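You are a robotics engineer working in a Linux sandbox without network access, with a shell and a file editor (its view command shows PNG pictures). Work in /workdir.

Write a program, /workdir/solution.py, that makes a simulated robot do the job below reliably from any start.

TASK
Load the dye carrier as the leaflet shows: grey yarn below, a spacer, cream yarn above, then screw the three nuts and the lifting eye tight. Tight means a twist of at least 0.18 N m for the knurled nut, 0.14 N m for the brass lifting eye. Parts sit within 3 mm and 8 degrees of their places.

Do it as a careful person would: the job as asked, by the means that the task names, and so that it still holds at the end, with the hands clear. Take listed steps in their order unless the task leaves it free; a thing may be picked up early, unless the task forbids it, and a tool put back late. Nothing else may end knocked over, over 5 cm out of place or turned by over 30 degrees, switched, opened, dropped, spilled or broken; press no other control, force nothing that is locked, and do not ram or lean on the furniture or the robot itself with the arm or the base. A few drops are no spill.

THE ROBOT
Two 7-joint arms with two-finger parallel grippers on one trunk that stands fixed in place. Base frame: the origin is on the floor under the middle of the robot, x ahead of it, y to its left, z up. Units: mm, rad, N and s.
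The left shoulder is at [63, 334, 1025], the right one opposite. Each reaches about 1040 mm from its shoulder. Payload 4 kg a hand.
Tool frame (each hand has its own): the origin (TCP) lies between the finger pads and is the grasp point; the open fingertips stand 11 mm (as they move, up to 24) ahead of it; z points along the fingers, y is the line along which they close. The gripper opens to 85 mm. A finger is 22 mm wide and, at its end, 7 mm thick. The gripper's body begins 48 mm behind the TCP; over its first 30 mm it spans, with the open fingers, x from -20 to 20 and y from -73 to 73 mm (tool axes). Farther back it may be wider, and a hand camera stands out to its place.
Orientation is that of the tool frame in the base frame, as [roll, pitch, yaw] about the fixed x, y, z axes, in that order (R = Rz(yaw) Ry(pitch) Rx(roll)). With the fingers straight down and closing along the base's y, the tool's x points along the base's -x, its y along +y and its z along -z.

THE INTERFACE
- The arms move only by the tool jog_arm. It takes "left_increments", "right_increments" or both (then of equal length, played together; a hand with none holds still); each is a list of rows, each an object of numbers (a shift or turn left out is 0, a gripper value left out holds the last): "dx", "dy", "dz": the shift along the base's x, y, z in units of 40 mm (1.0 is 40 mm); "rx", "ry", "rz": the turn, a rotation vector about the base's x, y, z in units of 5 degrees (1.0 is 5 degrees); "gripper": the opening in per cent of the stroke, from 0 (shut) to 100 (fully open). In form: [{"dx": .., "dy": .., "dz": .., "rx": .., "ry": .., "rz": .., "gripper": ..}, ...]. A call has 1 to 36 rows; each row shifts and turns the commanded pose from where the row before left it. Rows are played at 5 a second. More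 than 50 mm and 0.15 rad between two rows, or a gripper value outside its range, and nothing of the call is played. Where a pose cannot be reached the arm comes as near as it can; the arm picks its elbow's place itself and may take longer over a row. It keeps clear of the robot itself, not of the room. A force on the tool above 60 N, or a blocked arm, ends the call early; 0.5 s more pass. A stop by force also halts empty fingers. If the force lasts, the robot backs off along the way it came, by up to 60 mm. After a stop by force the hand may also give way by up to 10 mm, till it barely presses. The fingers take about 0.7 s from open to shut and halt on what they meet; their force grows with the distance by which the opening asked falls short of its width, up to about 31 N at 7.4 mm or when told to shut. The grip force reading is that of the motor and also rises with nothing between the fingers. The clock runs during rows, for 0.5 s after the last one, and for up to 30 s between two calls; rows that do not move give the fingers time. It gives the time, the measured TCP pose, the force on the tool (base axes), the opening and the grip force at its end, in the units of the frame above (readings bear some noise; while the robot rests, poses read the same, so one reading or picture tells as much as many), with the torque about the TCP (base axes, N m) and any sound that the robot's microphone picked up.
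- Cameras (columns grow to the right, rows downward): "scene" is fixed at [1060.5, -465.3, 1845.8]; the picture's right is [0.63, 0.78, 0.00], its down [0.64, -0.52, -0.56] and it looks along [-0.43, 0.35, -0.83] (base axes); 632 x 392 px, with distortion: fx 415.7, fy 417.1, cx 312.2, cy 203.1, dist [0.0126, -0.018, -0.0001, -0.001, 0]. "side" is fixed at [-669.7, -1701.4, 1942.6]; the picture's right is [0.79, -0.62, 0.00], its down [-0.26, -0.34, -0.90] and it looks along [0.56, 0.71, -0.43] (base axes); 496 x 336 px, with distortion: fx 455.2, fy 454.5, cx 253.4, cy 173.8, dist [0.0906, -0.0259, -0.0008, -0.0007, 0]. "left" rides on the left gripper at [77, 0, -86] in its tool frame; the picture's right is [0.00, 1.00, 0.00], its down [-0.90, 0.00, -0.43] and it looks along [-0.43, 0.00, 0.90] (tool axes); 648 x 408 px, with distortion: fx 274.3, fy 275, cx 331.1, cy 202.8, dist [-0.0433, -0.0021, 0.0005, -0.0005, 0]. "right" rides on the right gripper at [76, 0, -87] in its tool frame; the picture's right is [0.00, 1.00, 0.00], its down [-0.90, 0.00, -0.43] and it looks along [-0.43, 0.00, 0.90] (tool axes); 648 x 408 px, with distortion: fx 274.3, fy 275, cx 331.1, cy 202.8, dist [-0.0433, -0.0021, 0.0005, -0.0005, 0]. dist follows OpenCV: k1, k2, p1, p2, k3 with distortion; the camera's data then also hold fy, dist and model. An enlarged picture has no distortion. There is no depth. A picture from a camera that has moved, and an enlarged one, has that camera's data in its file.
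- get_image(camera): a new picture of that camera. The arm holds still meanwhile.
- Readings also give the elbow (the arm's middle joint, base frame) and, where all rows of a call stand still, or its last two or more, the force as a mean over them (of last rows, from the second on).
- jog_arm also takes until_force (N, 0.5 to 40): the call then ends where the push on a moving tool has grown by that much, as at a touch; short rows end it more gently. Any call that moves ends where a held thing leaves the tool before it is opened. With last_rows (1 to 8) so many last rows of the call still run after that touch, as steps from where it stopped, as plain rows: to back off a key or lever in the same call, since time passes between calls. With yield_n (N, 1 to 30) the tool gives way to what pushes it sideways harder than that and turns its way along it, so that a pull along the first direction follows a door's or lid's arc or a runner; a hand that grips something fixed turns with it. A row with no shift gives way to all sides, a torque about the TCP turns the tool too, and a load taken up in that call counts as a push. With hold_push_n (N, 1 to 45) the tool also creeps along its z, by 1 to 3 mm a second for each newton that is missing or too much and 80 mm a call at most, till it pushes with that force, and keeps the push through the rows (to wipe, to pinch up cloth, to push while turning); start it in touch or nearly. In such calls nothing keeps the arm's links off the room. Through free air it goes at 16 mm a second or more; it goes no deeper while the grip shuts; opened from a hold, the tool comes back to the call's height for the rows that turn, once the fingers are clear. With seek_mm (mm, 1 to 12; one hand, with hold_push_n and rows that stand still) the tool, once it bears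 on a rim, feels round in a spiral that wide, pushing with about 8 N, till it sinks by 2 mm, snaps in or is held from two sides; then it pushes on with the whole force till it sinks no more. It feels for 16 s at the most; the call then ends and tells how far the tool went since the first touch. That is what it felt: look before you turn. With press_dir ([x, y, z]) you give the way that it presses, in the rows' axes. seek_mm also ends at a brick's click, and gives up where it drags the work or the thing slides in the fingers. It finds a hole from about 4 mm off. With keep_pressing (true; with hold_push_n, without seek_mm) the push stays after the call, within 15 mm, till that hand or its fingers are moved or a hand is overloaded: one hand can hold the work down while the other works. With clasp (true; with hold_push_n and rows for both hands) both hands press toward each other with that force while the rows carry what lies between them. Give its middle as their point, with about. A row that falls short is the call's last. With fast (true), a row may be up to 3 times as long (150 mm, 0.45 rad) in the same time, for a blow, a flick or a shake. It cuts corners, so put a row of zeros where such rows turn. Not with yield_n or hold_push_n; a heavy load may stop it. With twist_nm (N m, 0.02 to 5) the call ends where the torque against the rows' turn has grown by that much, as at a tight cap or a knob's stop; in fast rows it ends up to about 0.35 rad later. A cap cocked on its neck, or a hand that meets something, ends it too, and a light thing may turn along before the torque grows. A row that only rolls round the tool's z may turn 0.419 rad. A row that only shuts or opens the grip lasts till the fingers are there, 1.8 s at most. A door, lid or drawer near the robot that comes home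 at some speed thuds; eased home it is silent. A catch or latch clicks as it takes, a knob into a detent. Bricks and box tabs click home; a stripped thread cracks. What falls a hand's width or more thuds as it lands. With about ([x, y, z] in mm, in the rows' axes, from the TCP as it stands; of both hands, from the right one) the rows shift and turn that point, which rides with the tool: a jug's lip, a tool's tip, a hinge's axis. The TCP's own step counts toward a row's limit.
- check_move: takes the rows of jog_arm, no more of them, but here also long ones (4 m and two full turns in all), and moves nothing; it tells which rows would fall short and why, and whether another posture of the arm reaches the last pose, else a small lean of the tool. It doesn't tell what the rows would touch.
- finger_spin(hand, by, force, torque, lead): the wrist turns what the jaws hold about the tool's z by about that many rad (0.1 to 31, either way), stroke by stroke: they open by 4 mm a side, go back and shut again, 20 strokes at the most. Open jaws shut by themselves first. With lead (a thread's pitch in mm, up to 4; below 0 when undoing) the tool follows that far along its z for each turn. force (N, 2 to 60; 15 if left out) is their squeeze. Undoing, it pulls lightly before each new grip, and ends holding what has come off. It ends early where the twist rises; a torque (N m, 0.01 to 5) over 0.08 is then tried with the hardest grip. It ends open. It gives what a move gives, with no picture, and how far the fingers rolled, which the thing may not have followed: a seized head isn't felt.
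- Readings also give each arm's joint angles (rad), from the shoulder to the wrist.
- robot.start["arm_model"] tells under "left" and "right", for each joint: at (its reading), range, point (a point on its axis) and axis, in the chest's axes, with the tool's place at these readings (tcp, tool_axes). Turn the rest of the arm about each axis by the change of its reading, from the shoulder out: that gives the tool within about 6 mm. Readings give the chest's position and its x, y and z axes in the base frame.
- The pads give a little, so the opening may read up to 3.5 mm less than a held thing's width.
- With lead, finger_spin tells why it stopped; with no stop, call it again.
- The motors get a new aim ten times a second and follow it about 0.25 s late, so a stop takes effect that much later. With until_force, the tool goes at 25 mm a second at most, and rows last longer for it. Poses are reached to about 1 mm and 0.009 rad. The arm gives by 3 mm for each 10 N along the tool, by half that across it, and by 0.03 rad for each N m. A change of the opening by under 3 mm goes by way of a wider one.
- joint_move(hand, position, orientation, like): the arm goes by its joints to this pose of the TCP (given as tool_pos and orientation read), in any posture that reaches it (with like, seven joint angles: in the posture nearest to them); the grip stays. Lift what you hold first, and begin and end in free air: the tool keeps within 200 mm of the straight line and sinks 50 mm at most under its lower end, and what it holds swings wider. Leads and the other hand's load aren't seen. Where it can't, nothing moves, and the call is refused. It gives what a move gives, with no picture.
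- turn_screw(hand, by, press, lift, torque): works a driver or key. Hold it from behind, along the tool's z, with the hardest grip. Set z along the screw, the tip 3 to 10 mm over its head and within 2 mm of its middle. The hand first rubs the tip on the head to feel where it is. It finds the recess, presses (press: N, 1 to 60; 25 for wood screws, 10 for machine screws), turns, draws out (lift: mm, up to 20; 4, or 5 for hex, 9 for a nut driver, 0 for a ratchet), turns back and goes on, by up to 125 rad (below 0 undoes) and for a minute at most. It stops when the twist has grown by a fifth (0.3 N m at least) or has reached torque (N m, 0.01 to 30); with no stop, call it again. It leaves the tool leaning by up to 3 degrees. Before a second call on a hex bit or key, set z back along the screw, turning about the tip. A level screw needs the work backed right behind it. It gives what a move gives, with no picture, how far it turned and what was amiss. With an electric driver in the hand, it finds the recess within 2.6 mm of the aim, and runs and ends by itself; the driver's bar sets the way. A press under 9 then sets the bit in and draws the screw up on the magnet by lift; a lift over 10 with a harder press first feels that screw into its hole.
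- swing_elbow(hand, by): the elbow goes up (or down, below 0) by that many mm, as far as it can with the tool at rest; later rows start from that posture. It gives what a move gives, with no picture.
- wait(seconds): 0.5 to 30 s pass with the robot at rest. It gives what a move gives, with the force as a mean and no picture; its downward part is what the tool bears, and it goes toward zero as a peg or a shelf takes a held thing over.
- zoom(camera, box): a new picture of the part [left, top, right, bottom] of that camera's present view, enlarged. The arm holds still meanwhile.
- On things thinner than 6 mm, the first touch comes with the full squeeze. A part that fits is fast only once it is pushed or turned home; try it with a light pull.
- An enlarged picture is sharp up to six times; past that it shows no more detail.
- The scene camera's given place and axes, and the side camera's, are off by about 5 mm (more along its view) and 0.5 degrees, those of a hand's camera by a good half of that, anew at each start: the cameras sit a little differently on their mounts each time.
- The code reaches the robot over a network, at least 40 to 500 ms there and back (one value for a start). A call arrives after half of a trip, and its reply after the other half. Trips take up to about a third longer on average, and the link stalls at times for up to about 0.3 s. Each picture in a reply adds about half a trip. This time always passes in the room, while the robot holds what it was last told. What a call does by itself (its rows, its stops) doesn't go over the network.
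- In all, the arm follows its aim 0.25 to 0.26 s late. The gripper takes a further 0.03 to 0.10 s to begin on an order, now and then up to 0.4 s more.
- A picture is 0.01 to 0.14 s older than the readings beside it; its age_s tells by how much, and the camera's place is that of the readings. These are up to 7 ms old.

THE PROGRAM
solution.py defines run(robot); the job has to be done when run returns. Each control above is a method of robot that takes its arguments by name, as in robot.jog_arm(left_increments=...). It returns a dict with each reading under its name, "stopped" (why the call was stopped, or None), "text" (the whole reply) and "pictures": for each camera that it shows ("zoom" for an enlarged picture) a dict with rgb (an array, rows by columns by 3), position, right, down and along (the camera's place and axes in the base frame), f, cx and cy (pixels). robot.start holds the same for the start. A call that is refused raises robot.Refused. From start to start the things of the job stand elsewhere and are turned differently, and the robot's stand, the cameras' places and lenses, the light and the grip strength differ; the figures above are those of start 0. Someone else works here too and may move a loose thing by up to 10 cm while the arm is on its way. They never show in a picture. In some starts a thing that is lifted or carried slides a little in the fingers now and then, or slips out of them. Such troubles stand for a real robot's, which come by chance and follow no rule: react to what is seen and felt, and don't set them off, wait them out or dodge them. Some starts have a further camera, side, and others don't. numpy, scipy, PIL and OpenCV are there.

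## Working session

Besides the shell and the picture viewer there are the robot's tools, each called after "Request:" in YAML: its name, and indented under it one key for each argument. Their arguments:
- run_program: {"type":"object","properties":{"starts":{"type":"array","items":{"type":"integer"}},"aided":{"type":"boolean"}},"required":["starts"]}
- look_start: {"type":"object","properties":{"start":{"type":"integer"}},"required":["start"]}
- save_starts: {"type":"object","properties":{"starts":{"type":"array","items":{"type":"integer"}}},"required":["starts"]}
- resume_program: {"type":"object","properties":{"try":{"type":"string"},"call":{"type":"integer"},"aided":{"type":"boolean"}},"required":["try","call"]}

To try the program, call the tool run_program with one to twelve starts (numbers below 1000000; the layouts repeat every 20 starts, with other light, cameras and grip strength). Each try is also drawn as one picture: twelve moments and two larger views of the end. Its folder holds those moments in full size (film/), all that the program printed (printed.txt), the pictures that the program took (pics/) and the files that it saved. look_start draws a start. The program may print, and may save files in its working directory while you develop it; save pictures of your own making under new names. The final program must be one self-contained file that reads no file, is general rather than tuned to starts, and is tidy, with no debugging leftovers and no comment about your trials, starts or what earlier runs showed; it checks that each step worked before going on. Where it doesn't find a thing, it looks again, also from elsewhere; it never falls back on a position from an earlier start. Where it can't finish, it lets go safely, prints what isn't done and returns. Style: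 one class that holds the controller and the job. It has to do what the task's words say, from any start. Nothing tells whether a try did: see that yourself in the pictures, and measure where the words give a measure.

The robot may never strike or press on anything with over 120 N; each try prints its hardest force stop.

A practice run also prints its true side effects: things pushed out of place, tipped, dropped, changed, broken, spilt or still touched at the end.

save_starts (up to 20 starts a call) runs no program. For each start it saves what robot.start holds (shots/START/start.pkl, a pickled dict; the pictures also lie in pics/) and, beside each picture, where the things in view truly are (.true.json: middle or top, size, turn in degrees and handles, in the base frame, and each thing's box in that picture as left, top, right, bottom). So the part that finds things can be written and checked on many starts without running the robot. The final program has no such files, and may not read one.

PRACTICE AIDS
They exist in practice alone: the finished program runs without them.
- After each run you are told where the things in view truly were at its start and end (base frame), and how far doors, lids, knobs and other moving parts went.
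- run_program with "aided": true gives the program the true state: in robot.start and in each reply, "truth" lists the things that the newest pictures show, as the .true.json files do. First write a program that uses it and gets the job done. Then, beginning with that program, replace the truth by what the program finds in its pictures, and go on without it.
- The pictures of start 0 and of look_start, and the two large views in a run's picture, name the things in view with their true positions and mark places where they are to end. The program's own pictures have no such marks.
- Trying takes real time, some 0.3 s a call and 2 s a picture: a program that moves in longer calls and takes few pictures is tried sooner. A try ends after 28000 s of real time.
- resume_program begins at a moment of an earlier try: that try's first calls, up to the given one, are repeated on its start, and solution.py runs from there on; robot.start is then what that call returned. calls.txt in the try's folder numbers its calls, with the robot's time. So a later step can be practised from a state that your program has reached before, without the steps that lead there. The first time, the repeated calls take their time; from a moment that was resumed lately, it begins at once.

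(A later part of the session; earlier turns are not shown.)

View /tmp/ends023.png

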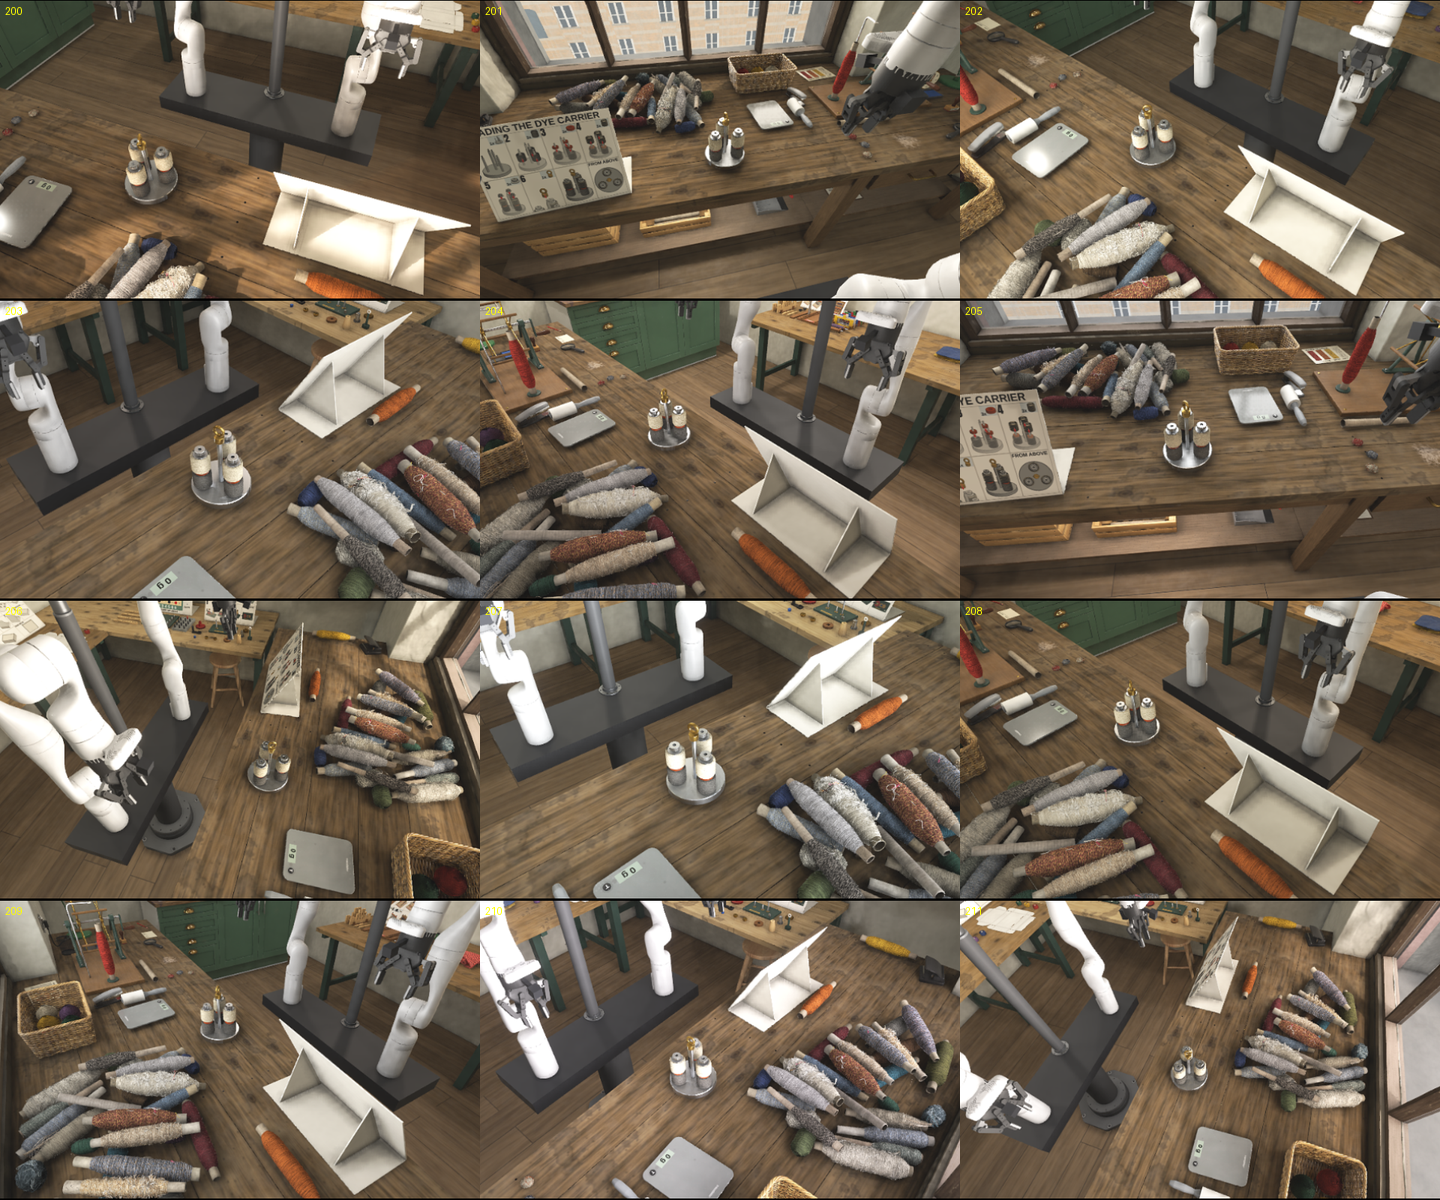

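```bash
cd /workdir; tail -16 runs/023_start211/calls.txt; python3 - <<'E'
from PIL import Image, ImageDraw
names=['457_zoom','466_zoom','467_zoom','469_zoom','470_zoom','473_zoom','494_right','499_zoom']
o=Image.new('RGB',(4*400,2*340))
for i,n in enumerate(names):
    a=Image.open(f'runs/023_start203/pics/{n}.png').convert('RGB'); a.thumbnail((400,340))
    ImageDraw.Draw(a).text((5,5),n,fill=(255,255,0)); o.paste(a,((i%4)*400,(i//4)*340))
o.save('/tmp/n203.png')
E
```

```text
538 1161.7 s jog_arm
539 1164.7 s jog_arm
540 1168.6 s jog_arm
541 1171.6 s jog_arm
542 1175.5 s jog_arm
543 1177.8 s jog_arm
544 1178.8 s jog_arm
545 1180.0 s jog_arm
546 1180.9 s jog_arm
547 1181.7 s jog_arm
548 1183.1 s jog_arm
549 1183.9 s jog_arm
550 1184.0 s zoom
551 1184.4 s zoom
552 1188.2 s jog_arm
553 1194.6 s joint_move
```

View /tmp/n203.png

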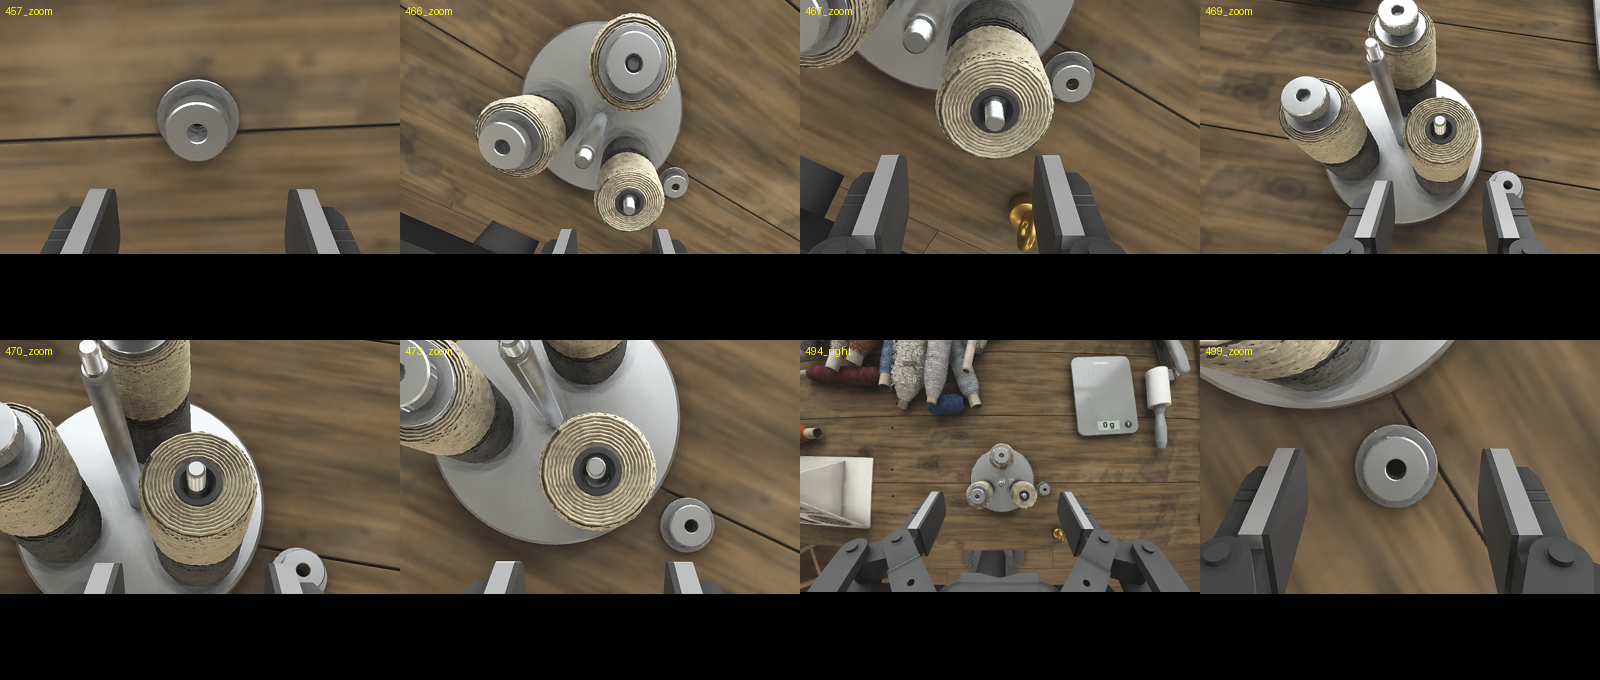

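```bash
cd /workdir; cat > solution.py <<'E'
import numpy as np
def run(robot):
    r = robot.start
    h = min(('left', 'right'), key=lambda h: np.hypot(r[h + '_tool_pos'][0] - 660, r[h + '_tool_pos'][1] - 29))
    tw = []
    for k in range(9):
        lever = (np.array(r[h + '_tool_pos']) - [660, 29.5, 0]) / 1000
        tw.append(r[h + '_torque'][2] + np.cross(lever, r[h + '_ft_force'])[2])
        if k in (0, 8): print(h, [r[f'{h}_{n}'] for n in ('tool_pos', 'orientation', 'ft_force', 'torque', 'gripper_width', 'grip_force')])
        r = robot.wait(seconds=0.5)
    print('twist', np.round(tw, 2), 'mean', round(float(np.mean(tw[1:])), 3))
E
```

```text
(no output)
```

Request:
resume_program:
  try: "023_start211"
  call: 547
  aided: false

```text
start 211: the program ran to its end; ended at 1192 s after 9 calls; force stops 0; side effects: dye eye is still touched; picture: runs/026_start211/film.png
truly, at the start (base frame, mm): grey yarn package middle [743.0, 216.0, 874.0], turned 44.0 degrees; cream yarn package middle [787.0, -98.0, 874.0], turned 75.0 degrees; orange spacer middle [672.0, 312.0, 856.0], turned 30.0 degrees; grey yarn package middle [520.0, 192.0, 874.0], turned 175.0 degrees; cream yarn package middle [665.0, -186.0, 874.0], turned -96.0 degrees; orange spacer middle [515.0, 74.0, 856.0], turned -18.0 degrees; grey yarn package middle [534.0, 295.0, 874.0], turned 40.0 degrees; cream yarn package middle [644.0, -366.0, 874.0], turned 155.0 degrees; orange spacer middle [633.0, 228.0, 856.0], turned 135.0 degrees; knurled nut middle [645.0, -109.0, 859.0], turned 147.0 degrees; knurled nut middle [538.0, -286.0, 859.0], turned 23.0 degrees; knurled nut middle [530.0, -182.0, 859.0], turned 47.0 degrees; brass lifting eye middle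 [549.0, -85.0, 875.0], turned -88.0 degrees; dye carrier middle [660.0, 30.0, 939.0], turned -90.0 degrees
truly, at the end (base frame, mm): grey yarn package middle [635.0, 72.0, 898.0], turned 29.0 degrees; cream yarn package middle [635.0, 73.0, 958.0], turned 54.0 degrees; orange spacer middle [710.0, 29.0, 928.0], turned 27.0 degrees; grey yarn package middle [635.0, -13.0, 898.0], turned -129.0 degrees; cream yarn package middle [634.0, -14.0, 958.0], turned -80.0 degrees; orange spacer middle [634.0, -14.0, 928.0], turned -31.0 degrees; grey yarn package middle [710.0, 29.0, 898.0], turned 40.0 degrees; cream yarn package middle [710.0, 28.0, 958.0], turned 177.0 degrees; orange spacer middle [635.0, 73.0, 928.0], turned 117.0 degrees; knurled nut middle [710.0, 29.0, 991.0], turned 127.0 degrees; knurled nut middle [635.0, 73.0, 991.0], turned 36.0 degrees; knurled nut middle [635.0, -14.0, 991.0], turned 11.0 degrees; brass lifting eye middle [660.0, 29.0, 1041.0], turned -154.0 degrees; dye carrier middle [660.0, 29.0, 939.0], turned -90.0 degrees; navy yarn ball middle [856.0, 176.0, 873.0], turned -173.0 degrees; denim heather yarn cop middle [955.0, 135.0, 875.0], turned -70.0 degrees
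truly, parts that move: yarn scale tare button slides from 0 (shut) to 2 (open) mm: -0 at the start, -0 to -0 on the way, -0 at the end
right [[652.8, 26.0, 1064.6], [3.138, -0.508, 0.436], [0.2, -2.9, 2.1], [0.01, -0.28, 0.67], 7.2, 35.8]
right [[652.7, 26.1, 1064.6], [3.136, -0.508, 0.434], [2.1, -1.2, 3.1], [-0.06, -0.06, 0.5], 7.2, 35.8]
twist [0.69 0.64 0.63 0.63 0.6  0.61 0.57 0.63 0.52] mean 0.604
```

```bash
cd /workdir; cp final_023.py solution.py; cmp solution.py runs/023_start211/solution.py && echo "solution.py is the tried file"; grep -n -i -E "open\(|pickle|truth|note|debug|start [0-9]|import " solution.py; grep -c "^class " solution.py; grep -n "#" solution.py | grep -v -- "-----" | cut -c1-150
```

```text
solution.py is the tried file
8:import itertools
9:from copy import copy
10:from types import SimpleNamespace as Record
12:import cv2
13:import numpy as np
14:from scipy.spatial.transform import Rotation
1131:        """Notes how a part that has just been gripped sits in the fingers."""
1
20:GIVE = np.array([0.15, 0.15, 0.3])  # mm per N along the tool's axes
22:# Heights on the carrier count from the table top.
28:PATIENCE = 10  # setbacks in a row after which the job is given up
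29:HOVER = 66.0  # how far over its grip the hand waits, and how far it lifts a part straight up
31:# width: between the pads; grip: height of the fingertips over a standing part's foot; waist: how
32:# far from its foot a lying part is gripped; seat: height of the foot when the part is home;
33:# rest: the same where it only sits on the start of its thread; match: how much of its outline
34:# a close look has to find.
43:# Leans in which a fallen part can come to rest, on the table or against another thing.
45:TWIST = {'nut': 0.18, 'eye': 0.14}  # N m that count as tight
48:# Round things as drums (radius, bottom, top) on one axis; a negative radius is a bore.
63:# Middle and spread of brightness, warmth and greenness, counted from those of the table's wood.
```

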